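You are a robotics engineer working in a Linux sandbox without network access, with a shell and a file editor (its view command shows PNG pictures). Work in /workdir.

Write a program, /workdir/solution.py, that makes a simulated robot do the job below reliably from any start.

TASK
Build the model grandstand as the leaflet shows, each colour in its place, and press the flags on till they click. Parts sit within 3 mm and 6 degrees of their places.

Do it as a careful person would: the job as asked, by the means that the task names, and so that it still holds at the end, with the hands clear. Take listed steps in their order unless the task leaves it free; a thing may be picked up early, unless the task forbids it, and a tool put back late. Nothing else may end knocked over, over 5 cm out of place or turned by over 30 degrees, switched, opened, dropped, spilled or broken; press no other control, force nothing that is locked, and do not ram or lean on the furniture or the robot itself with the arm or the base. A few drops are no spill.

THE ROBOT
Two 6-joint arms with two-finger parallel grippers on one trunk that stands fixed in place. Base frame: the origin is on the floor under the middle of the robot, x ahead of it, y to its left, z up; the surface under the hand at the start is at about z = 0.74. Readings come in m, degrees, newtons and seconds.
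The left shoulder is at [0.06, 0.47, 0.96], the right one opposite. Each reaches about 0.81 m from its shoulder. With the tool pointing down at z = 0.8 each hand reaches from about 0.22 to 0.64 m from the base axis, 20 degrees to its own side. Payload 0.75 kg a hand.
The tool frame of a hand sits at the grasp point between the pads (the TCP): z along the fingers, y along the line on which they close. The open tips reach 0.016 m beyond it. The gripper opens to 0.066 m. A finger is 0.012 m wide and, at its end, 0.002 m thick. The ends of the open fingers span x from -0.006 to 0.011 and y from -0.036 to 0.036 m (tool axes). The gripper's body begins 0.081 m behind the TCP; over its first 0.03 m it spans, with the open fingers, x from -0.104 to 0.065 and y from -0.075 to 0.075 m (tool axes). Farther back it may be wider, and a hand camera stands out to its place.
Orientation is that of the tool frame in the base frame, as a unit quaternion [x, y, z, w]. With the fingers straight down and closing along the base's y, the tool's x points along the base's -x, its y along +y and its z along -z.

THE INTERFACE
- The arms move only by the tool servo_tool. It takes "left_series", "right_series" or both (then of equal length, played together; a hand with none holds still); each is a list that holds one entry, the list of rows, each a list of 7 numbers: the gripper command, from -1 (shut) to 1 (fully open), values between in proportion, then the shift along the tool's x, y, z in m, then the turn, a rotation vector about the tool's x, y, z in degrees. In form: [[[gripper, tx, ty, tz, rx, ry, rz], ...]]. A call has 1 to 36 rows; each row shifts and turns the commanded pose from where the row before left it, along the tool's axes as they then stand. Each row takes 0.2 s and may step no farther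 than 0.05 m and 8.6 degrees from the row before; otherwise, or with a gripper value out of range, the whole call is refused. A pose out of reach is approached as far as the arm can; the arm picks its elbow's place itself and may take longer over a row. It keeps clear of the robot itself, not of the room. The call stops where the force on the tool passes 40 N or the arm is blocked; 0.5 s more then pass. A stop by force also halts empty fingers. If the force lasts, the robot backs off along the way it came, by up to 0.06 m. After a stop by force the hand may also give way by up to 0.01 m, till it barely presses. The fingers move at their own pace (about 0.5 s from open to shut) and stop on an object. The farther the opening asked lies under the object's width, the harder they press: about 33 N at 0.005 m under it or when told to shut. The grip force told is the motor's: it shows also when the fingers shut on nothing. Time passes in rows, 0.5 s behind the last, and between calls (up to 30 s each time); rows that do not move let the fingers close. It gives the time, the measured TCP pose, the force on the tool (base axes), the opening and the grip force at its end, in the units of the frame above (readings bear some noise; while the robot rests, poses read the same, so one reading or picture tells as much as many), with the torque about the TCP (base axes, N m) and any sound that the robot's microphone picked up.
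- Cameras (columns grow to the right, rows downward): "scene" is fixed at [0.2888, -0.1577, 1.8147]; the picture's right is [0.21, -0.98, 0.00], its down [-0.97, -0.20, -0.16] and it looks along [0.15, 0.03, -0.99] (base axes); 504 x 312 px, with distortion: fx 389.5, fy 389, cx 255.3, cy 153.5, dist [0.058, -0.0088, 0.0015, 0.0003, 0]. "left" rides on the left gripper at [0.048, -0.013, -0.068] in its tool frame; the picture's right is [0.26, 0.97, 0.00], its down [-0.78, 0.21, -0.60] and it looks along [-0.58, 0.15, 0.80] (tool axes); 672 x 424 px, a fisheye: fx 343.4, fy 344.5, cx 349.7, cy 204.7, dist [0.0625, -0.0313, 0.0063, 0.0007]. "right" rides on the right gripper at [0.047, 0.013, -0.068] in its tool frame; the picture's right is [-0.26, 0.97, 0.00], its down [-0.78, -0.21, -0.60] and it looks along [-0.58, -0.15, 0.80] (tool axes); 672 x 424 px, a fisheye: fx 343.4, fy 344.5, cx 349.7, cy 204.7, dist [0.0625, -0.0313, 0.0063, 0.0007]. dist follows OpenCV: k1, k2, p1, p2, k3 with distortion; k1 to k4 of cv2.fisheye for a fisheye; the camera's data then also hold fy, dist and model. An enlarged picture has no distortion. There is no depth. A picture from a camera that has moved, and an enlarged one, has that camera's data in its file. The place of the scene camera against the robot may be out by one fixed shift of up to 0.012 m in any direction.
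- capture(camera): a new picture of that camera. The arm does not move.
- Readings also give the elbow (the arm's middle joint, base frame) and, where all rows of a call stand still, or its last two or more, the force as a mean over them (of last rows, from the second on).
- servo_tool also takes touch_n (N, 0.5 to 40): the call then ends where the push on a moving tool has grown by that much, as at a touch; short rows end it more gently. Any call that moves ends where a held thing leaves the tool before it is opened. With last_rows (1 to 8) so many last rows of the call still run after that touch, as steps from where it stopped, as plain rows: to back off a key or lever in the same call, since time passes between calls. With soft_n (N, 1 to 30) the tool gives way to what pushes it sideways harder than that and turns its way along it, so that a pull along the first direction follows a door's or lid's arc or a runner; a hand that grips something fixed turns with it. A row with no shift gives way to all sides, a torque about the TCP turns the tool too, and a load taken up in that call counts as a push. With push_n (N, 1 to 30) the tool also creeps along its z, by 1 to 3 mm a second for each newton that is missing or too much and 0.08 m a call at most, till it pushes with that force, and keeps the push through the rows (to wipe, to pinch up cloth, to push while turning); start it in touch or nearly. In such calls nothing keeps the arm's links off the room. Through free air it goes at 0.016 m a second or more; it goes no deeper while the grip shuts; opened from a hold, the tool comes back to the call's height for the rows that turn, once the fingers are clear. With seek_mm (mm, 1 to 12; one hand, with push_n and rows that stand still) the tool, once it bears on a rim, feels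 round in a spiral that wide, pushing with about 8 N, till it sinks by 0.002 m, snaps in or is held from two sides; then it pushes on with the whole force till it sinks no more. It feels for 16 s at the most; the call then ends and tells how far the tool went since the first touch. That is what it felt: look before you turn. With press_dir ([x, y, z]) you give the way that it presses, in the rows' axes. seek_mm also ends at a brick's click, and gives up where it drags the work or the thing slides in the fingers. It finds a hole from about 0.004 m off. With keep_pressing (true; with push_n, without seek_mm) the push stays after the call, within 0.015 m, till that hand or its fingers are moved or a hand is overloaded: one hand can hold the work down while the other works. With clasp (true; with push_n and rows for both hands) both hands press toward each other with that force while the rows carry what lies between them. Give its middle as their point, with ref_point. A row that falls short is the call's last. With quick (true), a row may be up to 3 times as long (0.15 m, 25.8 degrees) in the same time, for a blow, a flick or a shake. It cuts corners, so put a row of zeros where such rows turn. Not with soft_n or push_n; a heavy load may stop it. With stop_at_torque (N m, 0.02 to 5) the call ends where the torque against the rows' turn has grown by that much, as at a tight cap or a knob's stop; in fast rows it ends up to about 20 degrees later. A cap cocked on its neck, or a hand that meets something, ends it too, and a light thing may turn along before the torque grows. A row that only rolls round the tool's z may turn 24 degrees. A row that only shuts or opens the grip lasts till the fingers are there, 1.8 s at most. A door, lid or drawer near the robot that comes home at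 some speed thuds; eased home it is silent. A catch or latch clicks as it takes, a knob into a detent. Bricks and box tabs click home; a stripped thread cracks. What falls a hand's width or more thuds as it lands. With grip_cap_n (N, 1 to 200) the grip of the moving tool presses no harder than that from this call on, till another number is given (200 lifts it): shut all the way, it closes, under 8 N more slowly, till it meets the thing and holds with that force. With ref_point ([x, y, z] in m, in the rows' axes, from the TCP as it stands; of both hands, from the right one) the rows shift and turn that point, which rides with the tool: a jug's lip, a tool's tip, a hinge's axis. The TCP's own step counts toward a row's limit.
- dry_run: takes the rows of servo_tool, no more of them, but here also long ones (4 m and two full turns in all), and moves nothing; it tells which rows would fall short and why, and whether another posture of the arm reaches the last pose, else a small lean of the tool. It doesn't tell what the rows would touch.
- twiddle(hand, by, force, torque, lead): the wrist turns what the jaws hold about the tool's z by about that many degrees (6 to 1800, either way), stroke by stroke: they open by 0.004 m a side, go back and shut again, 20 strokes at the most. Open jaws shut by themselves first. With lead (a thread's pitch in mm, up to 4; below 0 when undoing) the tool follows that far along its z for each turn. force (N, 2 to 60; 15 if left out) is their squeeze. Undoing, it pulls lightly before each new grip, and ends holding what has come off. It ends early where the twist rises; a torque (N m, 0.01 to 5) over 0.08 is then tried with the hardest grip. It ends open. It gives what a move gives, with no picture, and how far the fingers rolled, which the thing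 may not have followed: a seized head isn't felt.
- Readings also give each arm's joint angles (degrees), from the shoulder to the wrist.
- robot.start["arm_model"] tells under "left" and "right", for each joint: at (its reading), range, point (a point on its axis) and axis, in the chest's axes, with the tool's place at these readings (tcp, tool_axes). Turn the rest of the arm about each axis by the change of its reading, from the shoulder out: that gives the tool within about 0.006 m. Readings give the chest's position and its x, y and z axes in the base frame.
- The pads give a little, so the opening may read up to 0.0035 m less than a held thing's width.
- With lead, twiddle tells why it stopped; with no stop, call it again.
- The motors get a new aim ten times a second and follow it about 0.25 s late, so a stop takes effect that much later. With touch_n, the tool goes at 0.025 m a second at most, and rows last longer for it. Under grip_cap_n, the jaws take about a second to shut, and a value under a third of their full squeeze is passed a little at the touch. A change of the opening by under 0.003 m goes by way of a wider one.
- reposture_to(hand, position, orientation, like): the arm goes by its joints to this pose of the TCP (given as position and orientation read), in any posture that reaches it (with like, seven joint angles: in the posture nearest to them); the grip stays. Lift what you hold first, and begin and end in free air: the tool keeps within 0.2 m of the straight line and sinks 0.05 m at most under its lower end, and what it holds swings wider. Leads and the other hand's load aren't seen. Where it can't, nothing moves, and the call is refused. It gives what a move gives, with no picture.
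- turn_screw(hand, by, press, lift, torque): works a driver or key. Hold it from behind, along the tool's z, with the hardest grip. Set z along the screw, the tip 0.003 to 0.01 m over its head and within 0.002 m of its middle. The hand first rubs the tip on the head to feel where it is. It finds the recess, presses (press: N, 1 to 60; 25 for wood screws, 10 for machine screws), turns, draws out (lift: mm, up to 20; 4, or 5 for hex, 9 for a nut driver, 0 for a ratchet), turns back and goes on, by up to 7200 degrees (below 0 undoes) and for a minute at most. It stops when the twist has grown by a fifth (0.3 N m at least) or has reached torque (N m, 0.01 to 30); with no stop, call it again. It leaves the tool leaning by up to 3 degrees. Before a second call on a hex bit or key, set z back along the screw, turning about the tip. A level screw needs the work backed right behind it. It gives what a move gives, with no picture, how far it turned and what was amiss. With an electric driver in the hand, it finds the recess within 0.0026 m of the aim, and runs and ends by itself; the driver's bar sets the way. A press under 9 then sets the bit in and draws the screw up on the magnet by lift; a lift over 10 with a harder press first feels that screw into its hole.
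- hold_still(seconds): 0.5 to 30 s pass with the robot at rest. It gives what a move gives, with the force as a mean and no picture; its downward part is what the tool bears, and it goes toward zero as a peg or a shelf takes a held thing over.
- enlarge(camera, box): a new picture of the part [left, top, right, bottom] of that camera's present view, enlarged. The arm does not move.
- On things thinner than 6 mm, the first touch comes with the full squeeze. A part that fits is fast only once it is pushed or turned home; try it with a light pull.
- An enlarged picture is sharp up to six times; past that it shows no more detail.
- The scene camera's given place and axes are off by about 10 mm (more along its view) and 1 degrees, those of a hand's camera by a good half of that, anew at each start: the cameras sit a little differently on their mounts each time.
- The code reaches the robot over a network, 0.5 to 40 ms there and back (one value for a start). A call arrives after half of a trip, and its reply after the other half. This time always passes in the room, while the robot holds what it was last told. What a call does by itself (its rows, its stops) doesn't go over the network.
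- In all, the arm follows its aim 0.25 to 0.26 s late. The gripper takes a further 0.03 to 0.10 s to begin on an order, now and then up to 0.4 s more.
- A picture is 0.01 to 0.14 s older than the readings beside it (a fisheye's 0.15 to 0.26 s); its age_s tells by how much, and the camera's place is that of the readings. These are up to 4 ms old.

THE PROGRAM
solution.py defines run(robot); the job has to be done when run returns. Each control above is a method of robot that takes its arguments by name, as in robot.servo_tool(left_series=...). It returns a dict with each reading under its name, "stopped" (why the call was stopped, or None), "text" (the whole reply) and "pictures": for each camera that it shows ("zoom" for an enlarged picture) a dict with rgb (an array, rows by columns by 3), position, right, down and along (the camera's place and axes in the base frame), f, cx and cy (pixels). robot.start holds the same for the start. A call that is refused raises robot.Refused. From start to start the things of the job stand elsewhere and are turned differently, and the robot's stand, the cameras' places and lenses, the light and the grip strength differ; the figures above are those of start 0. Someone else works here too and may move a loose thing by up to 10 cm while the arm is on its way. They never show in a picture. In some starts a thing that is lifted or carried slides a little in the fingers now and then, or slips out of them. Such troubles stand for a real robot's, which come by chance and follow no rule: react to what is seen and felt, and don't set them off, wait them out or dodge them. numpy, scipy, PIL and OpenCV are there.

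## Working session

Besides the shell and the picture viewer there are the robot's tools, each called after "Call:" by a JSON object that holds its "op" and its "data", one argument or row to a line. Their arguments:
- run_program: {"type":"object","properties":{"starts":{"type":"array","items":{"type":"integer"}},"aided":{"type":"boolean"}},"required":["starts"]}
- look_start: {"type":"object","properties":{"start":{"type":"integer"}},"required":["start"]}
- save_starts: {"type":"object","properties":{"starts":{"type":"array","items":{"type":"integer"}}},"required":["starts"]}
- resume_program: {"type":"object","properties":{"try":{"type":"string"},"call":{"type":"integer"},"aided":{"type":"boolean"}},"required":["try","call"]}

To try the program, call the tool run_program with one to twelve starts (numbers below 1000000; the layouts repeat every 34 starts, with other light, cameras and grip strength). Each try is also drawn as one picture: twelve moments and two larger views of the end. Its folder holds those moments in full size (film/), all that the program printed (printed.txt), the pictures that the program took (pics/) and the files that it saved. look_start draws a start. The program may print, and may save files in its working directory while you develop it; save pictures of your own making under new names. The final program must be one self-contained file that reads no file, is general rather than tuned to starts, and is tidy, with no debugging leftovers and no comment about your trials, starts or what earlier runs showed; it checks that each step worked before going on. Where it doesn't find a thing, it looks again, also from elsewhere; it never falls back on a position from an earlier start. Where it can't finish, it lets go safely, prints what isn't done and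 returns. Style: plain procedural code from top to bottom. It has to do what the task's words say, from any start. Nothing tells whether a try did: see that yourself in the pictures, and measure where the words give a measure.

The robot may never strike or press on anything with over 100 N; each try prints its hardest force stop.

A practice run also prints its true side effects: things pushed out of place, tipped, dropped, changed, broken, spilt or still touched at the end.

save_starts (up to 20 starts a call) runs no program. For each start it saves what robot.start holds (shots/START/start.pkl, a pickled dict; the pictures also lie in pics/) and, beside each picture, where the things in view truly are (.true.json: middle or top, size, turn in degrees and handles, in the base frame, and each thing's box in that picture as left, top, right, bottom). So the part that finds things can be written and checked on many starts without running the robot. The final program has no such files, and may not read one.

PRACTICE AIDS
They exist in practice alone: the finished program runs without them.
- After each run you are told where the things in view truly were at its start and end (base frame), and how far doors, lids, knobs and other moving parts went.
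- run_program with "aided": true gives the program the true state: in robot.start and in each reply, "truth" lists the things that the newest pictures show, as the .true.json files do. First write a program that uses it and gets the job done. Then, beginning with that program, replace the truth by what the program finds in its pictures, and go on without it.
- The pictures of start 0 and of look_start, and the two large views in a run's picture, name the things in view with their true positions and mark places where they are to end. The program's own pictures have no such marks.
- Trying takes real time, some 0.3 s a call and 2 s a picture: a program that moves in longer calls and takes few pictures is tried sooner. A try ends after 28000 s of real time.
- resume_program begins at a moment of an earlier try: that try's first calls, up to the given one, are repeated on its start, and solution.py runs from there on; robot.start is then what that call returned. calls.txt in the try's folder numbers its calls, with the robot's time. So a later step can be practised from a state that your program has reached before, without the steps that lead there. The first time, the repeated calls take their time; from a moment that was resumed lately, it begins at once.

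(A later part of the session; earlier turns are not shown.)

```bash
cd /workdir && cat src/h_hunt.py src/i_plan.py
```

```text
# ---------------------------------------------------------------- finding a part that has fallen

def evidence(view, solids, part):
    """What a picture has to say about a missing part, at a quarter of its size: the distance to the known solids,
    and how much each pixel looks like the part's own and other paint where these wouldn't show anyway."""
    pic, camera, _ = view
    rgb = cv2.resize(smooth(pic), None, fx=0.25, fy=0.25, interpolation=cv2.INTER_AREA)
    uv = np.moveaxis(np.indices(rgb.shape[:2])[::-1], 0, -1) * 4 + 1.5
    far, which = first_hits(solids, camera[:3, 3], to_rays(pic, uv).reshape(-1, 3) @ camera[:3, :3].T, 1 * MM)
    expected = np.array([str(s["paint"]) for s in solids] + ["any"])[which].reshape(rgb.shape[:2])
    maps = paint_maps(tints(rgb), pic["camera"], paints_of(part))
    for k, paint in enumerate(paints_of(part)):
        maps[..., k] = np.where(np.isin(expected, (paint, "any", "None")), maps[..., k].clip(None, 0), maps[..., k])
    return dict(view=view, far=far.reshape(rgb.shape[:2]), maps=maps)


def rating(part, evidences, Ts, blur, edges):
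    """How well each of many poses of the part explains the paints in the pictures and, with some weight, their edges."""
    shape, total = part["shape"], np.zeros(len(Ts))
    points, normals, owners = shape["scatter"]
    other = np.array([paint != "own" for paint in shape["paints"]], int)[owners]
    ids = thinned(np.arange(len(shape["at"])), 200)[0]
    for each in evidences:
        pic, camera, _ = each["view"]
        M, scale = (inv(camera) @ Ts).astype(np.float32), pic["f"] / norm(moved(inv(camera), Ts[0, :3, 3]))
        eyes = -np.einsum("nji,nj->ni", M[:, :3, :3], M[:, :3, 3])

        def projected(at):
            P = swept(M, at.astype(np.float32))
            uv = to_pixels(pic, P)
            u, v = np.moveaxis(np.clip(uv / 4, 0, np.array(each["far"].shape[::-1]) - 1).astype(int), -1, 0)
            return uv, u, v, in_picture(pic, uv, 2) & (np.sqrt(np.einsum("nij,nij->ni", P, P)) < each["far"][v, u] + 5 * MM)

        def facing(at, normal):
            return (eyes @ normal.T - np.sum(at * normal, 1)) / np.linalg.norm(eyes, axis=1, keepdims=True)

        _, u, v, shows = projected(points)
        maps = cv2.GaussianBlur(each["maps"], (0, 0), blur * scale / 4)
        total += 4 * np.mean(maps[v, u, other] * shows * facing(points, normals).clip(0), 1)
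        if edges:
            at, level = shape["at"][ids], int(np.clip(np.log2(blur * scale / 1.5), 0, 3))
            uv, _, _, shows = projected(at)
            f1, f2 = facing(at, shape["n1"][ids]), facing(at, shape["n2"][ids])
            shows &= ((f1 > 0) != (f2 > 0)) | (shape["crease"][ids] & (np.minimum(f1, f2) > 0.12))
            along = to_pixels(pic, swept(M, (at + 2 * MM * shape["way"][ids]).astype(np.float32))) - uv
            way = np.round(np.arctan2(along[..., 0], -along[..., 1]) / np.pi * WAYS).astype(int) % WAYS
            maps = edge_maps(pic, level)
            u, v = np.moveaxis(np.clip(uv / 2 ** level + 0.5, 0, np.array(maps.shape[:0:-1]) - 1).astype(int), -1, 0)
            total += edges * 2 * ((maps[way, v, u] / 255 - 0.3) * shows) @ shape["length"][ids] / shape["length"][ids].sum()
    return total / len(evidences)


def tumbled(part, solids, centre, reach, count):
    """Random poses in which the part may have come to lie on the solids, with its middle within reach of a centre."""
    shape, step = part["shape"], 3 * MM
    size = int((reach + shape["radius"]) / step) + 2
    eye = centre + 100 * UP
    grid = centre + np.dstack([np.moveaxis(np.indices((2 * size + 1,) * 2) - size, 0, -1) * step, np.zeros((2 * size + 1,) * 2)])
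    heights = eye[2] - first_hits(solids, eye, unit(grid.reshape(-1, 3) - eye), -1.5 * MM)[0].reshape(grid.shape[:2]) + 1.5 * MM
    rests = np.array([rest[:3, :3] for rest in shape["rests"]] + [np.eye(3)])
    lean = RANDOM.normal(size=(count, 3)) * RANDOM.choice([0.02, 0.2, 0.6], (count, 1))
    R = Rotation.from_rotvec(lean).as_matrix() @ about(2, RANDOM.uniform(0, 360, count)) @ rests[RANDOM.integers(len(rests), size=count)]
    Ts = poses(R, np.c_[RANDOM.uniform(-reach, reach, (count, 2)), np.zeros(count)]) @ pose(-shape["middle"])
    skin = swept(Ts.astype(np.float32), shape["skin"][thinned(np.arange(len(shape["skin"])), 80)[0]].astype(np.float32))
    i, j = np.moveaxis(np.round(skin[..., :2] / step).astype(int) + size, -1, 0)
    Ts[:, :3, 3] += np.c_[np.tile(centre[:2], (count, 1)), (heights[i, j].clip(TABLE_TOP) - skin[..., 2]).max(1)]
    return Ts


def likeliest(part, evidences, solids, centre, reach):
    """Distinct poses near a centre that explain the pictures well, best first: the best of many random ones,
    each improved by random steps."""
    shape = part["shape"]
    middle, coarse = pose(shape["middle"]), 1.5 * MM + shape["radius"] / 25
    for span in (reach, 0.25 * shape["radius"] + 3 * MM):
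        Ts = tumbled(part, solids, centre, span, 12000)
        merit = np.concatenate([rating(part, evidences, some_Ts, coarse + span / 60, 0) for some_Ts in np.split(Ts, 6)])
        Ts, kept = Ts[np.argsort(-merit)[:1500]], []
        while len(Ts) and len(kept) < 16:
            kept.append(Ts[0])
            Ts = Ts[np.linalg.norm(swept(Ts, shape["corners"]) - moved(Ts[0], shape["corners"]), axis=2).max(1) > 0.6 * shape["radius"]]
        Ts = np.array(kept)
        for size in np.geomspace(2 * coarse, 0.6 * MM, 12):
            steps = RANDOM.normal(size=(len(Ts) * 70, 6)) * size * RANDOM.uniform(0.1, 1.2, (len(Ts) * 70, 1))
            steps[::70] = 0
            steps = poses(Rotation.from_rotvec(steps[:, 3:] / shape["levers"]).as_matrix(), steps[:, :3])
            Ts = (Ts @ middle)[:, None] @ steps.reshape(-1, 70, 4, 4) @ inv(middle)
            merit = rating(part, evidences, Ts.reshape(-1, 4, 4), 0.7 * size, 1).reshape(-1, 70)
            Ts, merit = Ts[np.arange(len(Ts)), merit.argmax(1)], merit.max(1)
        Ts = Ts[np.argsort(-merit)]
        centre = moved(Ts[0], shape["middle"])
    return Ts


def fit_in_all(part, views, T):
    """Fits the part to several views in turn."""
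    cov, results = spread_about(pose(part["shape"]["middle"]), 2, np.degrees(2.5 * MM / part["shape"]["levers"])), []
    for view in views * 2:
        results.append(fit(view, part["shape"], T, cov + spread(0.4, 0.2), spread(1e-3, 1e-3) if len(results) >= len(views) else None))
        T, cov = results[-1]["pose"], results[-1]["cov"]
    shown = [result for result in results[len(views):] if result["count"] >= 40]
    return dict(pose=T, explains=sum(result["explains"] for result in shown),
                score=np.median([result["score"] for result in shown]) if len(shown) > 1 else 0.0)


def hunt(world, part, centre):
    """Looks from several sides for a part that lies, in any way, not far from a point. Gives whether it was found."""
    kit, radius, seen, sights = world["kit"], part["shape"]["radius"], [], []
    centre, reach = np.r_[centre[:2], place(kit)[2, 3]], 0.11
    for slopes in ((70, 85, 55), (50, 65, 38), (60, 45, 80), (45, 60, 35)):
        arms = sorted(world["arms"], key=lambda arm: norm(arm["shoulder"] - centre))
        points = centre + np.array(list(itertools.product((-1, 0, 1), (-1, 0, 1), (0.1,)))) * (0.5 * reach + 0.4 * radius)
        unseen = [column(*centre[:2] / MM, [(centre[2] / MM + z, 100, 100) for z in (-60, -59)])]
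        arm = next((arm for arm in arms if go_and_see(world, arm, points, 0.13 + 1.1 * reach + 0.6 * radius, slopes, unseen, sights)), None)
        if arm is None:
            continue
        look(world, arm)
        pic = take_picture(world, arm, centre, reach + radius)
        observe_kit(world, pic)
        view, solids = view_of(world, pic, part), obstacles(world, part)
        sights.append(unit(centre - view[1][:3, 3]))
        hands = [s for each in world["arms"] for s in gripper_solids(place(each["hand"]), each["width"])[:8 if each is arm else None]]
        seen.append((evidence(view, solids + hands, part), inv(place(kit)) @ view[1]))
        evidences = [dict(each, view=(each["view"][0], place(kit) @ camera, each["view"][2])) for each, camera in seen]
        if len(seen) < 2:
            continue
        fits = [fit_in_all(part, [each["view"] for each in evidences], T) for T in likeliest(part, evidences, solids, centre, reach)[:6]]
        painted = rating(part, evidences, np.array([result["pose"] for result in fits]), 1 * MM, 0)
        most = max([result["explains"] for result in fits] + [50])
        best = np.argmax([result["explains"] / most for result in fits] + painted)
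        if fits[best]["score"] > 0.5 and painted[best] > -0.1:
            assume(world, part, kit, inv(place(kit)) @ fits[best]["pose"], spread_about(pose(part["shape"]["middle"]), 1, 1.5))
            part["known"] = True
            return True
    return False


# ---------------------------------------------------------------- choosing grasps

def places_along(a, b):
    """Places for a finger's pad between two edges."""
    insets = np.array([3, 4.5] if b - a < 0.02 else [4.5, 8]) * MM
    insets = insets[insets < (b - a) / 2 - 0.7 * MM]
    return np.r_[a + insets, b - insets, np.linspace(a, b, 2 * int((b - a) / 0.035) + 3)[1:-1]]


def grasps_of(shape):
    """All useful ways to pinch a part: the tool's pose in the part's frame, the width between the fingers,
    how far to back off to be clear of the part, and a cost."""
    if "grasps" in shape:
        return shape["grasps"]
    pad = np.array([(-4.7, 0, 3.3), (4.7, 0, 3.3), (-3, 0, -2), (3, 0, -2), (0, 0, 1)]) * MM
    found = []
    for *spans, axis, turn, penalty in shape["pinches"]:
        low, high = np.array(spans).T * MM
        lines = [places_along(a, b) for a, b in zip(low, high)]
        lines[axis] = [(low[axis] + high[axis]) / 2]
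        facing = np.roll(np.eye(3), axis - 1, axis=0)
        R = np.concatenate([facing @ about(1, np.arange(0, 360, 15.0)) @ about(2, flip) for flip in (0.0, 180.0)])
        Gs = poses(R, np.array(list(itertools.product(*lines)))[:, None]).reshape(-1, 4, 4)
        inside = np.delete(np.minimum(swept(Gs, pad) - low, high - swept(Gs, pad)), axis, -1).min(-1)
        Gs = pose(turn=(0, 0, turn)) @ Gs
        cost = penalty + np.mean(np.clip(1 - inside / (2 * MM), 0, 2.5) ** 2, 1)
        cost += np.sum(((Gs[:, :3, 3] - shape["hold"][0]) / shape["hold"][1]) ** 2, 1)
        keep = cost < cost.min() + 3.5
        found.append((Gs[keep] @ pose(-PAD), np.full(keep.sum(), high[axis] - low[axis]), cost[keep]))
    Gs, width, cost = map(np.concatenate, zip(*found))
    keep = np.ones(len(Gs), bool)
    for back in (0, 0.012, 0.03):
        keep[keep] = clearance(hand_clouds(Gs[keep] @ pose((0, 0, -back)), width[keep] + 2 * GAP), shape["bulk"]) > 2.2 * MM
    Gs, width, cost = Gs[keep], width[keep], cost[keep]
    skin = (shape["skin"] - Gs[:, None, :3, 3]) @ Gs[:, :3, :3]
    between = np.where(np.abs(skin[..., 0] - PAD[0]) < 0.02, 0.016 - skin[..., 2], 0).max(1)
    shape["grasps"] = dict(G=Gs, width=width, back=np.maximum(between + 0.012, 0.03), cost=cost)
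    return shape["grasps"]


def some(grasps, ids):
    return {key: value[ids] for key, value in grasps.items()}


def reach_costs(arm, Ts, back, lift):
    """What it costs the arm to come to each tool pose from behind and to leave it upward; infinite out of reach."""
    body = np.concatenate([piece["corners"] for piece, side, _ in gripper() if not side])
    cost = np.full(Ts.shape[:-2], np.inf)
    above = (Ts[..., 2, :3] @ body.T).min(-1) + Ts[..., 2, 3] > TABLE_TOP + 5 * MM
    Ts, back = Ts[above], np.broadcast_to(back, above.shape)[above]
    q, room = joints_for(arm, Ts)
    room = np.min([room] + [joints_for(arm, T)[1] for T in (Ts @ poses(np.eye(3), -back[:, None] * UP), raised(Ts, lift))], 0)
    stretch = 2 * np.exp((14 + arm["bend"] - q[:, 2]).clip(None, 0) / 14)
    cost[above] = np.where(room > 0, 1.2 * np.exp(-room.clip(0) / 6) + stretch + 0.6 * (1 + Ts[:, 2, 2]), np.inf)
    return cost


def room_costs(arm, Ts, grasps, lift, solids):
    """What it costs that the hand comes near other things on that way."""
    wide = grasps["width"] + 2 * GAP
    room = clearance(arm_clouds(arm, Ts, wide), solids)
    for share, height in ((0.3, 0), (0.6, 0), (1, 0), (0, lift / 2), (0, lift)):
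        fits = room > -1 * MM
        if fits.any():
            on_way = raised(Ts @ poses(np.eye(3), -share * grasps["back"][:, None] * UP), height)[fits]
            room[fits] = np.minimum(room[fits], clearance(arm_clouds(arm, on_way, (wide if share else grasps["width"])[fits]), solids) - 2 * MM * share)
    return np.where(room > -1 * MM, 2.5 * np.exp(-room / (1.5 * MM)) + np.exp(-room / (8 * MM)), np.inf)


def costs_at(arm, T, grasps, lift, solids, most=500):
    """For each grasp, what it costs the arm to take the part from the pose T, or to leave it there."""
    Ts = T @ grasps["G"]
    cost = reach_costs(arm, Ts, grasps["back"], lift)
    order = np.argsort(cost + grasps["cost"])[:np.isfinite(cost).sum()]
    out = np.full(len(Ts), np.inf)
    for first in range(0, len(order), 300):
        if np.isfinite(out).sum() < most:
            ids = order[first:first + 300]
            out[ids] = cost[ids] + room_costs(arm, Ts[ids], some(grasps, ids), lift, solids)
    return out


def varied(grasps, cost, count):
    """The cheapest grasps, passing over those much like a cheaper one."""
    cost, ids, G = cost.copy(), [], grasps["G"]
    while len(ids) < count and np.isfinite(cost).any():
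        ids.append(cost.argmin())
        apart = np.linalg.norm(G[:, :3, 3] + G[:, :3, :3] @ PAD - moved(G[ids[-1]], PAD), axis=1)
        cost[(np.abs(G[:, :3, :3] - G[ids[-1], :3, :3]).max((1, 2)) < 0.1) & (apart < 0.02)] = np.inf
    return np.array(ids, int)


def goals_of(part):
    return [part["goal"] @ pose(turn=(0, 0, turn)) for turn in part["shape"]["turns"]]


def lift_of(part):
    return part["shape"]["sink"] + 18 * MM


def free_spots(world, part, solids):
    """Poses in which the part can rest on clear places of the mat."""
    kit, shape = place(world["kit"]), part["shape"]
    spots = np.array([(x, y, MAT * MM) for x in (-0.16, -0.12, -0.03, 0.06) for y in np.arange(-0.38, 0.4, 0.054)])
    rests = [rest for rest in shape["rests"] if shape["stands"] or rest[2, 2] < 0.9]
    Ts = (kit @ poses(about(2, np.arange(0, 360, 30.0)), spots[:, None]).reshape(-1, 1, 4, 4) @ rests).reshape(-1, 4, 4)
    standing = [s for s in solids if s["corners"][:, 2].max() > kit[2, 3] + (MAT + 2) * MM]
    return Ts[clearance([(swept(Ts, shape["skin"]), 0.0)], standing) > 0.018]


def vacant_places(world, part):
    """The places on the base plate that wait for parts of the same shape."""
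    return np.array([place(world["kit"]) @ goal for other in world["parts"] for goal in goals_of(other)
                     if other["shape"] is part["shape"] and other is not part and not other["built"]]).reshape(-1, 4, 4)


def air_spots(part):
    """Poses in free air between the two arms."""
    turns = Rotation.create_group("I").as_matrix()
    turns = np.concatenate([about(2, np.arange(0, 360, 30.0)), turns])
    middles = np.array([(x, y, z) for x in (0.32, 0.4) for y in (-0.08, 0.0, 0.08) for z in (0.87, 0.93)])
    return (poses(turns, middles[:, None]) @ pose(-part["shape"]["middle"])).reshape(-1, 4, 4)


def hands_apart(first, second):
    """The room between two hands on one part, for each pair of their grasps."""
    room = np.zeros((len(first["G"]), len(second["G"])))
    for k, (G, width, back) in enumerate(zip(first["G"], first["width"], first["back"])):
        solids = gripper_solids(G, width + GAP) + gripper_solids(G @ pose((0, 0, -back / 2)), width + 2 * GAP)
        room[k] = np.min([clearance(hand_clouds(second["G"] @ poses(np.eye(3), -share * second["back"][:, None] * UP),
                                                second["width"] + 2 * GAP), solids) for share in (0, 0.5, 1)], 0)
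    return room


def best_relay(part, giver, first, taker, second, spots, in_air, solids):
    """The cheapest way to pass the part from one of the first grasps to one of the second, at one of the spots."""
    first, second = (some(grasps, varied(grasps, grasps["cost"], 60 if in_air else 120)) for grasps in (first, second))
    if not (len(first["G"]) and len(second["G"]) and len(spots)):
        return dict(cost=np.inf)
    pair = first["cost"][:, None] + second["cost"]
    if in_air:
        room = hands_apart(first, second)
        pair = pair + 1.5 + np.where(room > 2 * MM, 3 * np.exp(-room / (6 * MM)), np.inf)
    lift = 0.0 if in_air else lift_of(part)
    give, take = (reach_costs(arm, spots[:, None] @ grasps["G"], grasps["back"], lift) for arm, grasps in ((giver, first), (taker, second)))
    extra = 1.5 + (1 - spots[:, 2, 2]) * (0.3 if in_air else 1)
    best = dict(cost=np.inf)
    bounds = np.array([(pair + a[:, None] + b).min() for a, b in zip(give, take)]) + extra
    for k in np.argsort(bounds)[:60]:
        if bounds[k] + 0.8 >= best["cost"]:
            break
        if in_air and clearance([(swept(spots[k:k + 1], part["shape"]["skin"]), 0.0)], solids)[0] < 0.025:
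            continue
        for arm, grasps, cost in ((giver, first, give[k]), (taker, second, take[k])):
            ids = np.flatnonzero(np.isfinite(cost))
            cost[ids] += room_costs(arm, spots[k] @ grasps["G"][ids], some(grasps, ids), lift, solids)
        total = pair + give[k][:, None] + take[k] + extra[k]
        i, j = np.unravel_index(total.argmin(), total.shape)
        if total[i, j] < best["cost"]:
            best = dict(cost=total[i, j], arm=giver, grasp=some(first, i), spot=spots[k], taker=taker, regrasp=some(second, j))
    return best


def relays(world, part, takes, costs_on, solids):
    """Plans that change the grip: the part is rested, parked in a vacant place or handed over, and then taken
    with a grasp that has the given costs from there on."""
    places = dict(rest=free_spots(world, part, solids), park=vacant_places(world, part), hand=air_spots(part))
    return [dict(best_relay(part, arm, own, taker, dict(grasps_of(part["shape"]), cost=cost), spots, kind == "hand", solids), kind=kind)
            for taker, cost in zip(world["arms"], costs_on) for arm, own in takes for kind, spots in places.items()
            if kind != "hand" or arm is not taker]


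def plan(world, part, good_enough):
    """How to get a part on toward its place: the arm and the grasp that take it, and the spot to bring it to.
    Unless it can go straight there at a cost that is good enough, changes of grip are weighed too."""
    grasps, solids, lift = grasps_of(part["shape"]), obstacles(world, part), lift_of(part)
    goals = [place(part["support"]) @ goal for goal in goals_of(part)]
    holder = next((arm for arm in world["arms"] if arm["held"] is part), None)
    takes, plans = [], [dict(cost=np.inf)]
    for arm in [holder] if holder else world["arms"]:
        own = dict(some(dict(arm["grasp"], G=inv(part["local"])), None), cost=np.zeros(1)) if holder else grasps
        cost = own["cost"] + (0 if holder else costs_at(arm, place(part), grasps, lift, solids, 1500))
        own = some(dict(own, cost=cost), np.isfinite(cost))
        takes.append((arm, own))
        for goal in goals if len(own["G"]) else []:
            cost = own["cost"] + costs_at(arm, goal, own, lift, solids, 200)
            plans.append(dict(cost=cost.min(), arm=arm, grasp=some(own, cost.argmin()), spot=goal, kind="build"))
    if min(p["cost"] for p in plans) > good_enough:
        placing = [np.min([costs_at(arm, goal, grasps, lift, solids, 400) for goal in goals], 0) for arm in world["arms"]]
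        plans += relays(world, part, takes, grasps["cost"] + placing, solids)
    if min(p["cost"] for p in plans) > 20 and part["shape"]["stands"]:
        righting = np.where(grasps["G"][:, 2, 2] < -0.6, 12 + grasps["cost"], np.inf)
        plans += relays(world, part, takes, [righting] * 2, solids)
    best = min(plans, key=lambda p: p["cost"])
    need(np.isfinite(best["cost"]), f"no hand can bring the {part['name']} to its place")
    return best
```

```bash
cd /workdir && cat src/j_job.py dev/z_log.py dev/tools.py dev/v.py dev/lg.sh dev/env.py dev/x3.py
```

```text
# ---------------------------------------------------------------- taking and leaving parts

def about_pad(part, shift_mm, turn_deg):
    """The covariance of a held part's twist, from standard deviations at the pads, in the tool's axes."""
    return spread_about(inv(part["local"]) @ pose(PAD), shift_mm, turn_deg)


def shows_paint(world, pic, part):
    """Whether the part's paint shows where the part is believed to be, as far as that place can be seen."""
    _, camera, blockers = view_of(world, pic, part)
    own = [s for s, paint in zip(part["shape"]["bulk"], part["shape"]["paints"]) if paint == "own"]
    points = moved(place(part), np.concatenate([s["middle"] + k * (s["corners"] - s["middle"]) for s in own for k in (0.3, 0.6)]))
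    uv = to_pixels(pic, moved(inv(camera), points))
    uv = uv[in_picture(pic, uv, 2) & ~shaded(blockers, camera[:3, 3], points, 1 * MM)]
    return len(uv) < 5 or (paint_maps(tints(sample(smooth(pic), uv[None])), pic["camera"], [part["paint"]]) > 0).mean() > 0.25


def inspect(world, arm, part, doubt, point=None, half=None):
    """Measures the kit, the part's support and the part in a new picture. Gives how well the part fits."""
    pic = take_picture(world, arm, point, half)
    observe_kit(world, pic)
    if part["support"] is not world["kit"] and part["support"]["built"]:
        observe(world, part["support"], pic)
    score = observe(world, part, pic, doubt)
    return score if score is None or score > 0.7 or shows_paint(world, pic, part) else 0.0


def middle_of(part):
    return moved(place(part), part["shape"]["middle"])


def go_home(world, arm):
    if miss(place(arm["hand"]), home(arm), PAD[None]) > 0.03:
        travel(world, arm, home(arm))


def stand_off(world, arm, T):
    """The nearest pose above or behind a tool pose that leaves room for the errors of a long move."""
    steps = np.array(list(itertools.product((0, 0.015, 0.03), (0, 0.01, 0.02, 0.035, 0.05))))
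    Ts = np.array([raised(T @ pose((0, 0, -back)), height) for back, height in steps])
    room = clearance(arm_clouds(arm, Ts, arm["width"], arm["held"]), surroundings(world, arm, arm["held"]))
    return Ts[np.argmax(room.clip(None, 0.014) - steps @ (0.1, 0.05) - (joints_for(arm, Ts)[1] < 0))]


def let_go(world, arm):
    """Takes the load off the arm, opens the fingers a little and draws them back."""
    part, arm["held"] = arm["held"], None
    drive(world, arm, place(arm["hand"])[None], False)
    set_fingers(world, arm, arm["grasp"]["width"] + 2 * GAP)
    if part["parent"] is arm["hand"]:
        attach(world, part, world["kit"])
    slide(world, arm, place(arm["hand"]) @ pose((0, 0, -arm["grasp"]["back"])), 0.006)


def take(world, arm, part, grasp):
    """Grips a part that lies, stands or is held out by the other hand, and brings it clear."""
    other, shape, G = other_arm(world, arm), part["shape"], grasp["G"]
    behind, doubt = G @ pose((0, 0, -grasp["back"])), spread_about(pose(shape["middle"]), 3, 4)
    if not other["held"]:
        go_home(world, other)
    set_fingers(world, arm, grasp["width"] + 2 * GAP)
    travel(world, arm, stand_off(world, arm, place(part) @ behind))
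    score = inspect(world, arm, part, doubt)
    if shape["radius"] < 0.04:
        score = inspect(world, arm, part, doubt, middle_of(part), 0.04)
    part["known"] = score is None or score > 0.4 or other["held"] is part
    need(part["known"], f"the {part['name']} is no longer where it was")
    slide(world, arm, place(part) @ behind)
    settle(world, arm, place(part) @ behind, (1.5, 2.5))
    slide(world, arm, place(part) @ G @ pose((0, 0, -1 * MM)), 0.006)
    inspect(world, arm, part, None, moved(place(arm["hand"]), PAD), 0.045)
    settle(world, arm, place(part) @ G, (1, 1))
    off = twist_of(inv(G @ pose(PAD)) @ inv(place(part)) @ place(arm["hand"]) @ pose(PAD))
    need(norm(off[:3]) < 2.5 * MM, f"the fingers don't get to the {part['name']}")
    set_fingers(world, arm, 0.0)
    if abs(arm["width"] + 1 * MM - grasp["width"]) > 2.5 * MM:
        set_fingers(world, arm, grasp["width"] + 2 * GAP)
        slide(world, arm, place(arm["hand"]) @ pose((0, 0, -grasp["back"])))
        part["known"] = other["held"] is part
        need(False, f"the fingers missed the {part['name']}")
    arm.update(held=part, grasp=grasp)
    part["local"] = inv(G @ pose(PAD) @ from_twist(off * (1, 0, 1, 0.5, 1, 0)) @ pose(-PAD))
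    assume(world, part, arm["hand"], part["local"], about_pad(part, (1, 0.4, 1), (1.5, 2.5, 1)))
    if other["held"]:
        let_go(world, other)
        go_home(world, other)
    else:
        slide(world, arm, raised(place(arm["hand"]), lift_of(part) + 4 * MM), 0.006, False)
    observe(world, part, take_picture(world, arm), about_pad(part, 4, 8))


def carry(world, arm, T):
    """Takes the held part to a pose, or a little off it where room is scarce."""
    travel(world, arm, stand_off(world, arm, T @ inv(arm["held"]["local"])))


def set_down(world, arm, spot):
    """Rests the held part on a clear spot."""
    part = arm["held"]
    local = inv(place(world["kit"])) @ spot
    go_home(world, other_arm(world, arm))
    carry(world, arm, raised(spot, 20 * MM))
    for height, step in ((5 * MM, 0.005), (-2 * MM, 0.002)):
        inspect(world, arm, part, about_pad(part, 4, 8))
        slide(world, arm, raised(place(world["kit"]) @ local, height) @ inv(part["local"]), step, height > 0)
    let_go(world, arm)
    assume(world, part, world["kit"], local, spread_about(poses(local[:3, :3].T, part["shape"]["middle"]), (2, 2, 0.5), (1, 1, 2)))


# ---------------------------------------------------------------- putting parts in

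def off_goal(part, goal):
    """By how much each of the part's feet lies off its place."""
    feet = part["shape"]["feet"]
    return moved(inv(place(part["support"])) @ place(part), feet) - moved(goal, feet)


def put_in(world, arm, spot):
    """Lines the held part up over a place, with the other camera looking on from the side, and puts it in."""
    part, helper = arm["held"], other_arm(world, arm)
    shape, sink, support = part["shape"], part["shape"]["sink"], part["support"]
    goal = inv(place(support)) @ spot

    def over(height, aside=(0, 0)):
        return place(support) @ pose((*aside, height)) @ goal

    def lower(*stops, step=0.0015, free=False):
        Ts = [place(arm["hand"])] + [over(*stop) @ inv(part["local"]) for stop in stops]
        drive(world, arm, np.concatenate([line(A, B, step) for A, B in zip(Ts, Ts[1:])]), free)
        if not free:
            loosen(world, arm["hand"], spread(0.7, 0.2))
            loosen(world, part, about_pad(part, 0.5, 1))
            loosen(world, world["kit"], spread((0.2, 0.2, 0), (0, 0, 0.05)))

    def measure():
        for each in watchers:
            inspect(world, each, part, about_pad(part, 4, 8) if arm["held"] else spread(3, 6),
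                    moved(over(sink), (0, 0, 0.008)), 0.03 + 0.8 * shape["radius"])
        return off_goal(part, goal)

    def enters():
        lower((sink + 11 * MM, (-2 * MM, 0)), step=0.005, free=True)
        lower((sink + 7 * MM, (-2 * MM, 0)), (sink + 3.5 * MM,), free=True)
        if np.abs(measure()[:, :2]).max() > 1.2 * MM:
            lower((sink + 2.5 * MM,), free=True)
        aside = np.zeros(2)
        for depth in np.array([4.5, 5.5, 6, 6.5]) * MM:
            lower((sink + 0.5 * MM, aside), (sink - depth, aside))
            off = measure()
            if off[:, 2].max() < sink - 2.6 * MM:
                return True
            aside = np.clip(aside - 0.6 * off[:, :2].mean(0), -2 * MM, 2 * MM)
        lower((lift_of(part),), step=0.005)
        return False

    go_home(world, helper)
    carry(world, arm, over(lift_of(part)))
    loosen(world, part, about_pad(part, 0.3, 0.5))
    points = np.concatenate([moved(over(height), shape["feet"]) for height in (sink + 1 * MM, sink + 12 * MM)])
    lowered = [s for height in (0, sink) for s in arm_solids(world, arm, over(height) @ inv(part["local"]))]
    sight = unit(points.mean(0) - moved(over(sink) @ inv(part["local"]), arm["camera"]["local"][:3, 3]))
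    watchers = [arm] + [helper] * go_and_see(world, helper, points, 0.14 + 0.8 * shape["radius"], (30, 20, 42, 55), lowered, [sight])
    measure()
    need(enters() or enters(), f"the {part['name']} doesn't go in")
    for press in np.array([2, 4, 7, 10, 13]) * MM:
        lower((-press,), step=0.002)
        if measure()[:, 2].max() < 0.8 * MM:
            break
    let_go(world, arm)
    loosen(world, part, spread(1, 1.5))
    need(np.linalg.norm(measure(), axis=1).max() < 2 * MM, f"the {part['name']} doesn't sit right")
    part["built"] = miss(goal, part["goal"], np.zeros((1, 3))) < 1 * MM
    assume(world, part, support, part["goal"] if part["built"] else goal, SNUG)


def next_step(world, part):
    """Does what comes next to get the part into its place."""
    if not part["known"]:
        survey(world, [part])
        need(part["known"], f"the {part['name']} is not to be seen")
    step = plan(world, part, 7)
    arm = step["arm"]
    if not arm["held"]:
        take(world, arm, part, step["grasp"])
        step = plan(world, part, 12 if step["kind"] == "build" else 0)
    if step["kind"] == "hand":
        go_home(world, step["taker"])
        carry(world, arm, step["spot"])
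        loosen(world, part, about_pad(part, 0.3, 0.5))
        take(world, step["taker"], part, step["regrasp"])
    elif step["kind"] == "rest":
        set_down(world, arm, step["spot"])
    else:
        put_in(world, arm, step["spot"])


def recover(world):
    """After a mishap: notes what the hands have lost, and draws them back."""
    for arm in world["arms"]:
        if arm["held"] and arm["width"] < arm["grasp"]["width"] - 3 * MM:
            attach(world, arm["held"], world["kit"])
            arm["held"]["known"], arm["held"] = False, None


def build(world, part):
    troubles = 0
    for _ in range(10):
        try:
            next_step(world, part)
        except RuntimeError as trouble:
            print(trouble)
            troubles += 1
            recover(world)
        if part["built"] or troubles > 2:
            break
    return part["built"]


def run(robot):
    world = make_world(robot)
    try:
        get_bearings(world)
        survey(world, world["parts"])
        for part in world["parts"]:
            need(build(world, part), f"giving up on the {part['name']}")
    except RuntimeError as trouble:
        print(trouble)
    for arm in world["arms"]:
        go_home(world, arm)


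# ======== development logging
import pickle, time, traceback, os
np.set_printoptions(precision=2, suppress=True, linewidth=200)
DEV = dict(calls=0, obs=[], moves=[], out=None, t=0.0, world=None, t0=time.process_time())


def log(*a):
    print('%4d %6.1f' % (DEV['calls'], DEV['t']), *a, file=DEV['out'], flush=True)


def tw(T):
    return twist_of(T) * np.r_[[1000] * 3, [57.3] * 3]


class Spy:
    def __init__(self, robot):
        self.robot, self.start = robot, robot.start
        self.Refused = robot.Refused

    def __getattr__(self, name):
        def call(**k):
            r = getattr(self.robot, name)(**k)
            DEV['calls'] += 1
            DEV['t'] = r.get('t', DEV['t']) or DEV['t']
            for p in (r.get('pictures') or {}).values():
                p['index'] = DEV['calls']
            if name == 'servo_tool':
                n = [x for x in k if x.endswith('series')][0][:-7]
                DEV['moves'].append((DEV['calls'], n, len(k[n + '_series'][0]), r[n + '_position'], r[n + '_ft_force'], r[n + '_width'], r['text']))
                words = [l for l in r['text'].split('\n') if not l.startswith(('left_', 'right_', 't:', 'chest'))]
                if r['stopped'] or any(w in r['text'] for w in ('sound', 'short', 'click', 'thud')):
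                    log('REPLY', n, r['stopped'], ' | '.join(words)[:300])
            return r
        return call


def state(world, full=False):
    keys = ('local', 'known', 'built', 'errors', 'lag', 'lag doubt', 'grip', 'width', 'joints', 'reading', 'command', 'white', 'gain', 'holding')
    idx = lambda t: None if t is None else [t is o for o in world['things']].index(True)
    out = [dict({k: (t[k].copy() if k == 'lag doubt' else t[k]) for k in keys if k in t and (full or k != 'gain')}, parent=idx(t['parent']), **({'held': idx(t['held'])} if 'held' in t else {})) for t in world['things']]
    return out, world['cov'].astype(np.float64 if full else np.float32) if full else None


def restore(world, st):
    for t, s in zip(world['things'], st[0]):
        t.update(s)
        for k in ('parent', 'held'):
            if k in s:
                t[k] = None if s[k] is None else world['things'][s[k]]
    if st[1] is not None:
        world['cov'] = st[1].astype(float)


def wrap(name, after=None, before=None):
    f = globals()[name]

    def g(*a, **k):
        if before: before(*a, **k)
        r = f(*a, **k)
        if after: after(r, *a, **k)
        return r
    globals()[name] = g


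def _match(r, world, thing, pic, around=None):
    d = tw(inv(place(thing)) @ r['pose'])
    log('  fit', pic.get('index'), 'LR'[pic['camera'] is world['arms'][1]['camera']], thing['name'], 'score %.2f n %d strain %.1f' % (r['score'], r['count'], r['strain']), 'd', d, 'sd', np.sqrt(np.diag(r['cov'])) * np.r_[[1000] * 3, [57.3] * 3])
    DEV['obs'].append(dict(index=pic.get('index'), arm=int(pic['camera'] is world['arms'][1]['camera']), thing=thing['name'], pose=r['pose'], prior=r['prior'], score=r['score'], state=state(world)))


def _pic(r, world, arm, *a, **k):
    DEV['obs'].append(dict(index=r.get('index'), arm=int(arm is world['arms'][1]), thing=None, state=state(world, DEV.get('full'))))


def _pin(r, world, pic, part, spot, reach):
    log('pin', pic['index'], part['name'], r, np.round(spot * 1000), tw(part['local']) if r else '')
    DEV['obs'].append(dict(index=pic['index'], pin=part['name'], spot=spot, ok=r, thing=None, state=state(world)))


wrap('match', _match)
wrap('take_picture', _pic)
wrap('pin_down', _pin)
wrap('make_world', lambda r, robot: DEV.update(world=r))
wrap('observe_fingers', lambda r, world, arm, pic: log('fingers', arm['name'], r, arm['camera']['local'][:3, 3] * 1000))
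_run = globals().get('run')


def finish():
    pickle.dump(DEV.get('drives'), open('drives.pkl', 'wb'))
    pickle.dump((DEV['obs'], DEV['moves'], state(DEV['world'], True), {k: v for k, v in DEV['start'].items()}), open('data.pkl', 'wb'))
    log('cpu %.0f' % (time.process_time() - DEV['t0']))


def run(robot):
    DEV['out'] = open('log.txt', 'w'); DEV['full'] = True
    DEV['start'] = {k: ({c: {a: b for a, b in p.items()} for c, p in v.items()} if k == 'pictures' else v) for k, v in robot.start.items()}
    try:
        globals().get('experiment', _run)(Spy(robot))
    except Exception:
        print(traceback.format_exc()[-600:])
        log(traceback.format_exc())
    finish()


def _step(r, world, part, good):
    g = r['grasp']
    z = (place(part) @ g['G'])[:3, 2]
    log('PLAN', part['name'], r['arm']['name'], '%.1f' % r['cost'], 'pad', moved(g['G'], PAD) * 1000, 'w %.1f' % (g['width'] * 1000), 'tilt %d az %d' % (np.degrees(np.arccos(-z[2])), np.degrees(np.arctan2(z[1], z[0]))), r['kind'], '' if r['kind'] == 'build' else np.round(tw(r['spot'])))


def _off(r, part, goal):
    log('   off', part['name'], 'min', r.min(0) * 1000, 'max', r.max(0) * 1000, 'tw', tw(inv(goal) @ inv(place(part['support'])) @ place(part)))


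def _drive(r, world, arm, Ts, free=True):
    DEV.setdefault('drives', []).append(dict(call=DEV['calls'], arm=arm['name'], q0=DEV['q0'], path=readings_for(arm, Ts), cmd=joints_for(arm, arm['command'])[0], q=arm['joints'], lag=DEV['lag0'], free=free, held=arm['held'] and arm['held']['name'], F=r[arm['name'] + '_ft_force'], M=r[arm['name'] + '_ft_torque']))
    log('   drive', arm['name'][0], len(Ts), 'free' if free else 'CONTACT', 'miss', (place(arm['hand'])[:3, 3] - Ts[-1][:3, 3]) * 1000, '%.2f' % norm(turn_of(inv(Ts[-1]) @ place(arm['hand']))), 'F', np.array(r[arm['name'] + '_ft_force']), 'w %.1f' % (arm['width'] * 1000))


def snap(world, part):
    DEV['obs'].append(dict(index=DEV['calls'], step=part['name'], thing=None, pin=None, state=state(world, True), grasps=[a.get('grasp') for a in world['arms']]))
    log('STEP', part['name'])


wrap('plan', _step)
wrap('off_goal', _off)
wrap('drive', _drive, lambda world, arm, *a, **k: DEV.update(q0=arm['joints'], lag0=arm['lag']))
wrap('next_step', None, snap)
wrap('set_fingers', lambda r, world, arm, width: log('   fingers', arm['name'][0], '%.1f -> %.1f' % (width * 1000, arm['width'] * 1000)))
wrap('shows_paint', lambda r, world, pic, part: r or log('   NO PAINT', part['name']))
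wrap('recover', None, lambda world: log('TROUBLE', traceback.format_exc().splitlines()[-1]))
sys.path.insert(0,'/workdir')
from montage import montage
def loadpic(run,idx,start=None):
    d=glob.glob('/workdir/runs/%03d_start%s'%(run,'*' if start is None else start))[0]
    f=glob.glob(d+'/pics/%03d_*.json'%idx)[0]
    c=json.load(open(f)); c={k:(np.array(v) if isinstance(v,list) else v) for k,v in c.items()}
    c['rgb']=cv2.imread(f[:-4]+'png')[:,:,::-1].copy(); return c
def save(img,out='/tmp/m.png'): cv2.imwrite(out,np.ascontiguousarray(img[:,:,::-1]))
def tile(ims,cols,out='/tmp/m.png',scale=1.0,labels=None): montage([np.ascontiguousarray(i[:,:,::-1]) for i in ims],cols,out,scale,labels)
def draw(img,view,model,T,col=(255,0,255),sc=1,most=1500):
    ids,c,_=visible_edges(view,model,T,most)
    if len(ids):
        for u,v in outline(view,model,T,ids,c)['uv']: cv2.circle(img,(int(((u+.5)*sc-.5)*16),int(((v+.5)*sc-.5)*16)),10,col,-1,cv2.LINE_AA,4)
    return img
def big(pic,sc=1,gam=1):
    im=cv2.resize(pic['rgb'],None,fx=sc,fy=sc,interpolation=cv2.INTER_CUBIC)
    return im if gam==1 else (255*(im/255.)**gam).astype(np.uint8)
def rundata(run,start='*'): return pickle.load(open(glob.glob('/workdir/runs/%03d_start%s'%(run,start))[0]+'/data.pkl','rb'))
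def tw(T): return twist_of(T)*np.r_[[1000]*3,[57.3]*3]
def truth(s):
    out={}
    for f in glob.glob('/workdir/shots/%d/pics/*.true.json'%s):
        for t in json.load(open(f))['things']: out[(t['name'],tuple(t['centre']))]=t
    return list(out.values())
def true_kit(s):
    fr=max([t['centre'] for t in truth(s) if 'frame' in t['name']],key=lambda c:c[1]); return pose([fr[0]-0.075,fr[1]+0.18,0.7637])
def fake_world(s):
    return make_world(types.SimpleNamespace(start=pickle.load(open('/workdir/shots/%d/start.pkl'%s,'rb'))))
def _restore(world, st):
    for t, s in zip(world['things'], st[0]):
        t.update(s)
        for k in ('parent', 'held'):
            if k in s: t[k] = None if s[k] is None else world['things'][s[k]]
    if st[1] is not None: world['cov'] = block_diag(st[1].astype(float),np.zeros((len(world['cov'])-len(st[1]),)*2))
class Run:
    def __init__(s,run,start):
        s.run,s.start=run,start; s.obs,s.moves,s.final,st=rundata(run,start)
        s.w=make_world(types.SimpleNamespace(start=st)); s.taken={o['index']:o for o in s.obs if o.get('thing') is None and 'pin' not in o}
        _restore(s.w,s.final)
        files=sorted(int(os.path.basename(f).split('_')[0]) for f in glob.glob('/workdir/runs/%03d_start%s/pics/*.png'%(run,start)))
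        files=[f for f in files if f>0]; s.file=dict(zip(sorted(s.taken)[::-1],files[::-1]))
    def part(s,name): return next(t for t in s.w['things'] if t.get('name')==name)
    def pic(s,i,restore=True):
        o=s.taken[i]
        if restore: _restore(s.w,o['state'])
        return dict(loadpic(s.run,s.file[i],s.start),camera=s.w['arms'][o['arm']]['camera'],index=i)
    def at(s,o): _restore(s.w,o['state'])
def truth_world(s):
    w=fake_world(s); K=true_kit(s); w['kit'].update(local=K,known=True); P=w['parts']
    for a in w['arms']: a['joints']=joints_for(a,home(a))[0]; locate(a)
    T=truth(s); 
    def setp(p,t):
        z=t['centre'][2]-K[2,3]; R=pose(turn=(0,0,t['yaw']+90))
        if t.get('tilt',0)>60: R=R@pose(turn=(0,90,0))
        p.update(known=True,local=pose(np.array(t['centre'])-K[:3,3])@R@pose(-p['shape']['middle']))
        low=moved(p['local'],p['shape']['corners'])[:,2].min(); p['local'][2,3]+=ground(w,p['local'][:3,3])-low
    tr=[]
    for f in glob.glob('/workdir/shots/%d/pics/*.true.json'%s):
        l=json.load(open(f))['things']
        if len([t for t in l if 'row' in t['name']])>len([t for t in tr if 'row' in t['name']]) : tr=l
    for p,t in zip(P[3:6],[t for t in tr if 'row' in t['name']]): setp(p,t)
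    for p,t in zip(P[6:9],[t for t in T if 'figure' in t['name']]): setp(p,t)
    r=[t for t in T if 'grandstand roof' in t['name']]
    if r: setp(P[16],r[0])
    else: P[16].update(known=True,local=pose((0.058,0.28,MAT*MM)))
    if glob.glob('/workdir/runs/015_start%d'%s):
        R=Run(15,s)
        for k in (17,18):
            if R.w['parts'][k]['known']: P[k].update(known=True,local=R.w['parts'][k]['local'])
    w['leaflet']['local']=pose((0,{15:-0.05,16:0.06,1:-0.08}.get(s,0),0))@w['leaflet']['local']
    return w
def gdesc(T):
    z=T[:3,2]; return 'tilt %d az %d'%(np.degrees(np.arccos(-z[2])),np.degrees(np.arctan2(z[1],z[0])))
def pdesc(w,p,pl):
    g=pl['grasp']; s='%s %.1f pad %s %s'%(pl['arm']['name'][0].upper(),pl['cost'],np.round(moved(g['G'],PAD)*1000).astype(int).tolist(),gdesc(place(p)@g['G']))
    if pl['kind']=='build': return s+' > '+gdesc(pl['spot']@g['G'])
    return s+' '+pl['kind']+' '+pl['taker']['name'][0]+' '+str(np.round(tw(pl['spot'])).astype(int).tolist())
exec(open('/workdir/dev/env.py').read())
# usage: run start idx[:thing,thing] ...
R=Run(int(sys.argv[1]),int(sys.argv[2])); ims=[]
for a in sys.argv[3:]:
    i=int(a.split(':')[0]); pic=R.pic(i); w=R.w
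    later=[o for o in R.obs if o.get('index') is not None and o['index']>i]
    fits=[o for o in R.obs if o.get('index')==i and o.get('thing')]
    im=big(pic,1).copy(); plain=a.endswith('p')
    if not a.endswith(':'):
        for o in {o['thing']:o for o in fits}.values():
            R.at(o); t=R.part(o['thing']); draw(im,view_of(w,pic,t),t['shape'],o['pose'],(255,0,255) if t is not w['kit'] else (0,255,255),most=500)
        R.pic(i); arm=pic['camera']['parent']['parent']
        draw(im,(pic,place(pic['camera']),[]),finger_tips(arm['width']),place(arm['hand']),(0,255,0))
    if im.shape[0]!=672: im=np.vstack([im,np.zeros((672-im.shape[0],672,3),np.uint8)])
    cv2.putText(im,str(i),(5,20),0,0.7,(255,255,0),2); ims.append(im)
n=len(ims)
tile(ims,min(n,2 if n<=4 else 3),scale=1.0 if n<=2 else 0.8 if n<=4 else 0.66)
#!/bin/sh
# lg.sh RUN START from to [pattern to drop]
awk -v a=$3 -v b=$4 '$1>=a && $1<=b' /workdir/runs/$(printf %03d $1)_start$2/log.txt | grep -v "${5:-XXXX}" | sed 's/  */ /g; s/\[ /[/g; s/ \]/]/g' | cut -c1-${W:-140}
import os,sys,pickle,json,time,glob,types
os.environ['OMP_NUM_THREADS']='1'; os.environ['OPENBLAS_NUM_THREADS']='1'
for _f in sorted(glob.glob('/workdir/src/*.py')): exec(compile(open(_f).read(),_f,'exec'))
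exec(open('/workdir/dev/tools.py').read())
np.set_printoptions(precision=2,suppress=True,linewidth=170)
def experiment(robot):
    world=make_world(robot); world['kit']['known']=False
    arm=world['arms'][1]; L={}
    travel(world,world['arms'][0],home(world['arms'][0]))
    T=aimed((0.06+0.565,-0.47,0.97),0,0)
    travel(world,arm,T)
    def rad(q): return norm(forward(arm,q)[2]-arm['shoulder'])*1000
    def go(tag,Cs,still=0):
        r=send(world,arm,Cs,still); C=Cs[-1]
        L.setdefault(tag,[]).append((rad(joints_for(arm,C)[0]),rad(np.delete(r['right_joint angles'],2)),r['right_ft_force'][0]))
    C=arm['command']
    for k in range(40): C=pose((-1e-4,0,0))@C; go('in 0.1',[C])
    for k in range(20): C=pose((0.0003,0,0))@C; go('out 0.3',[C])
    for k in range(20): C=pose((0,0,-1e-3))@C; go('down 1',[C])
    for k in range(15): C=pose((0,0,-4e-3))@C; go('down 4',[C])
    for k in range(15): C=pose((0,0,4e-3))@C; go('up 4, +0.02',[C,pose((0,0,2e-5))@C,C,pose((0,0,2e-5))@C])
    for k in range(20): C=C@pose(turn=(0,0,1)); go('spin 1',[C])
    for k,v in L.items():
        v=np.array(v); log(k,'cmd %.1f'%v[0,0]); log(' '.join('%.1f'%x for x in v[:,1]-v[:,0])); log('F',' '.join('%.0f'%x for x in v[:,2]))
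```

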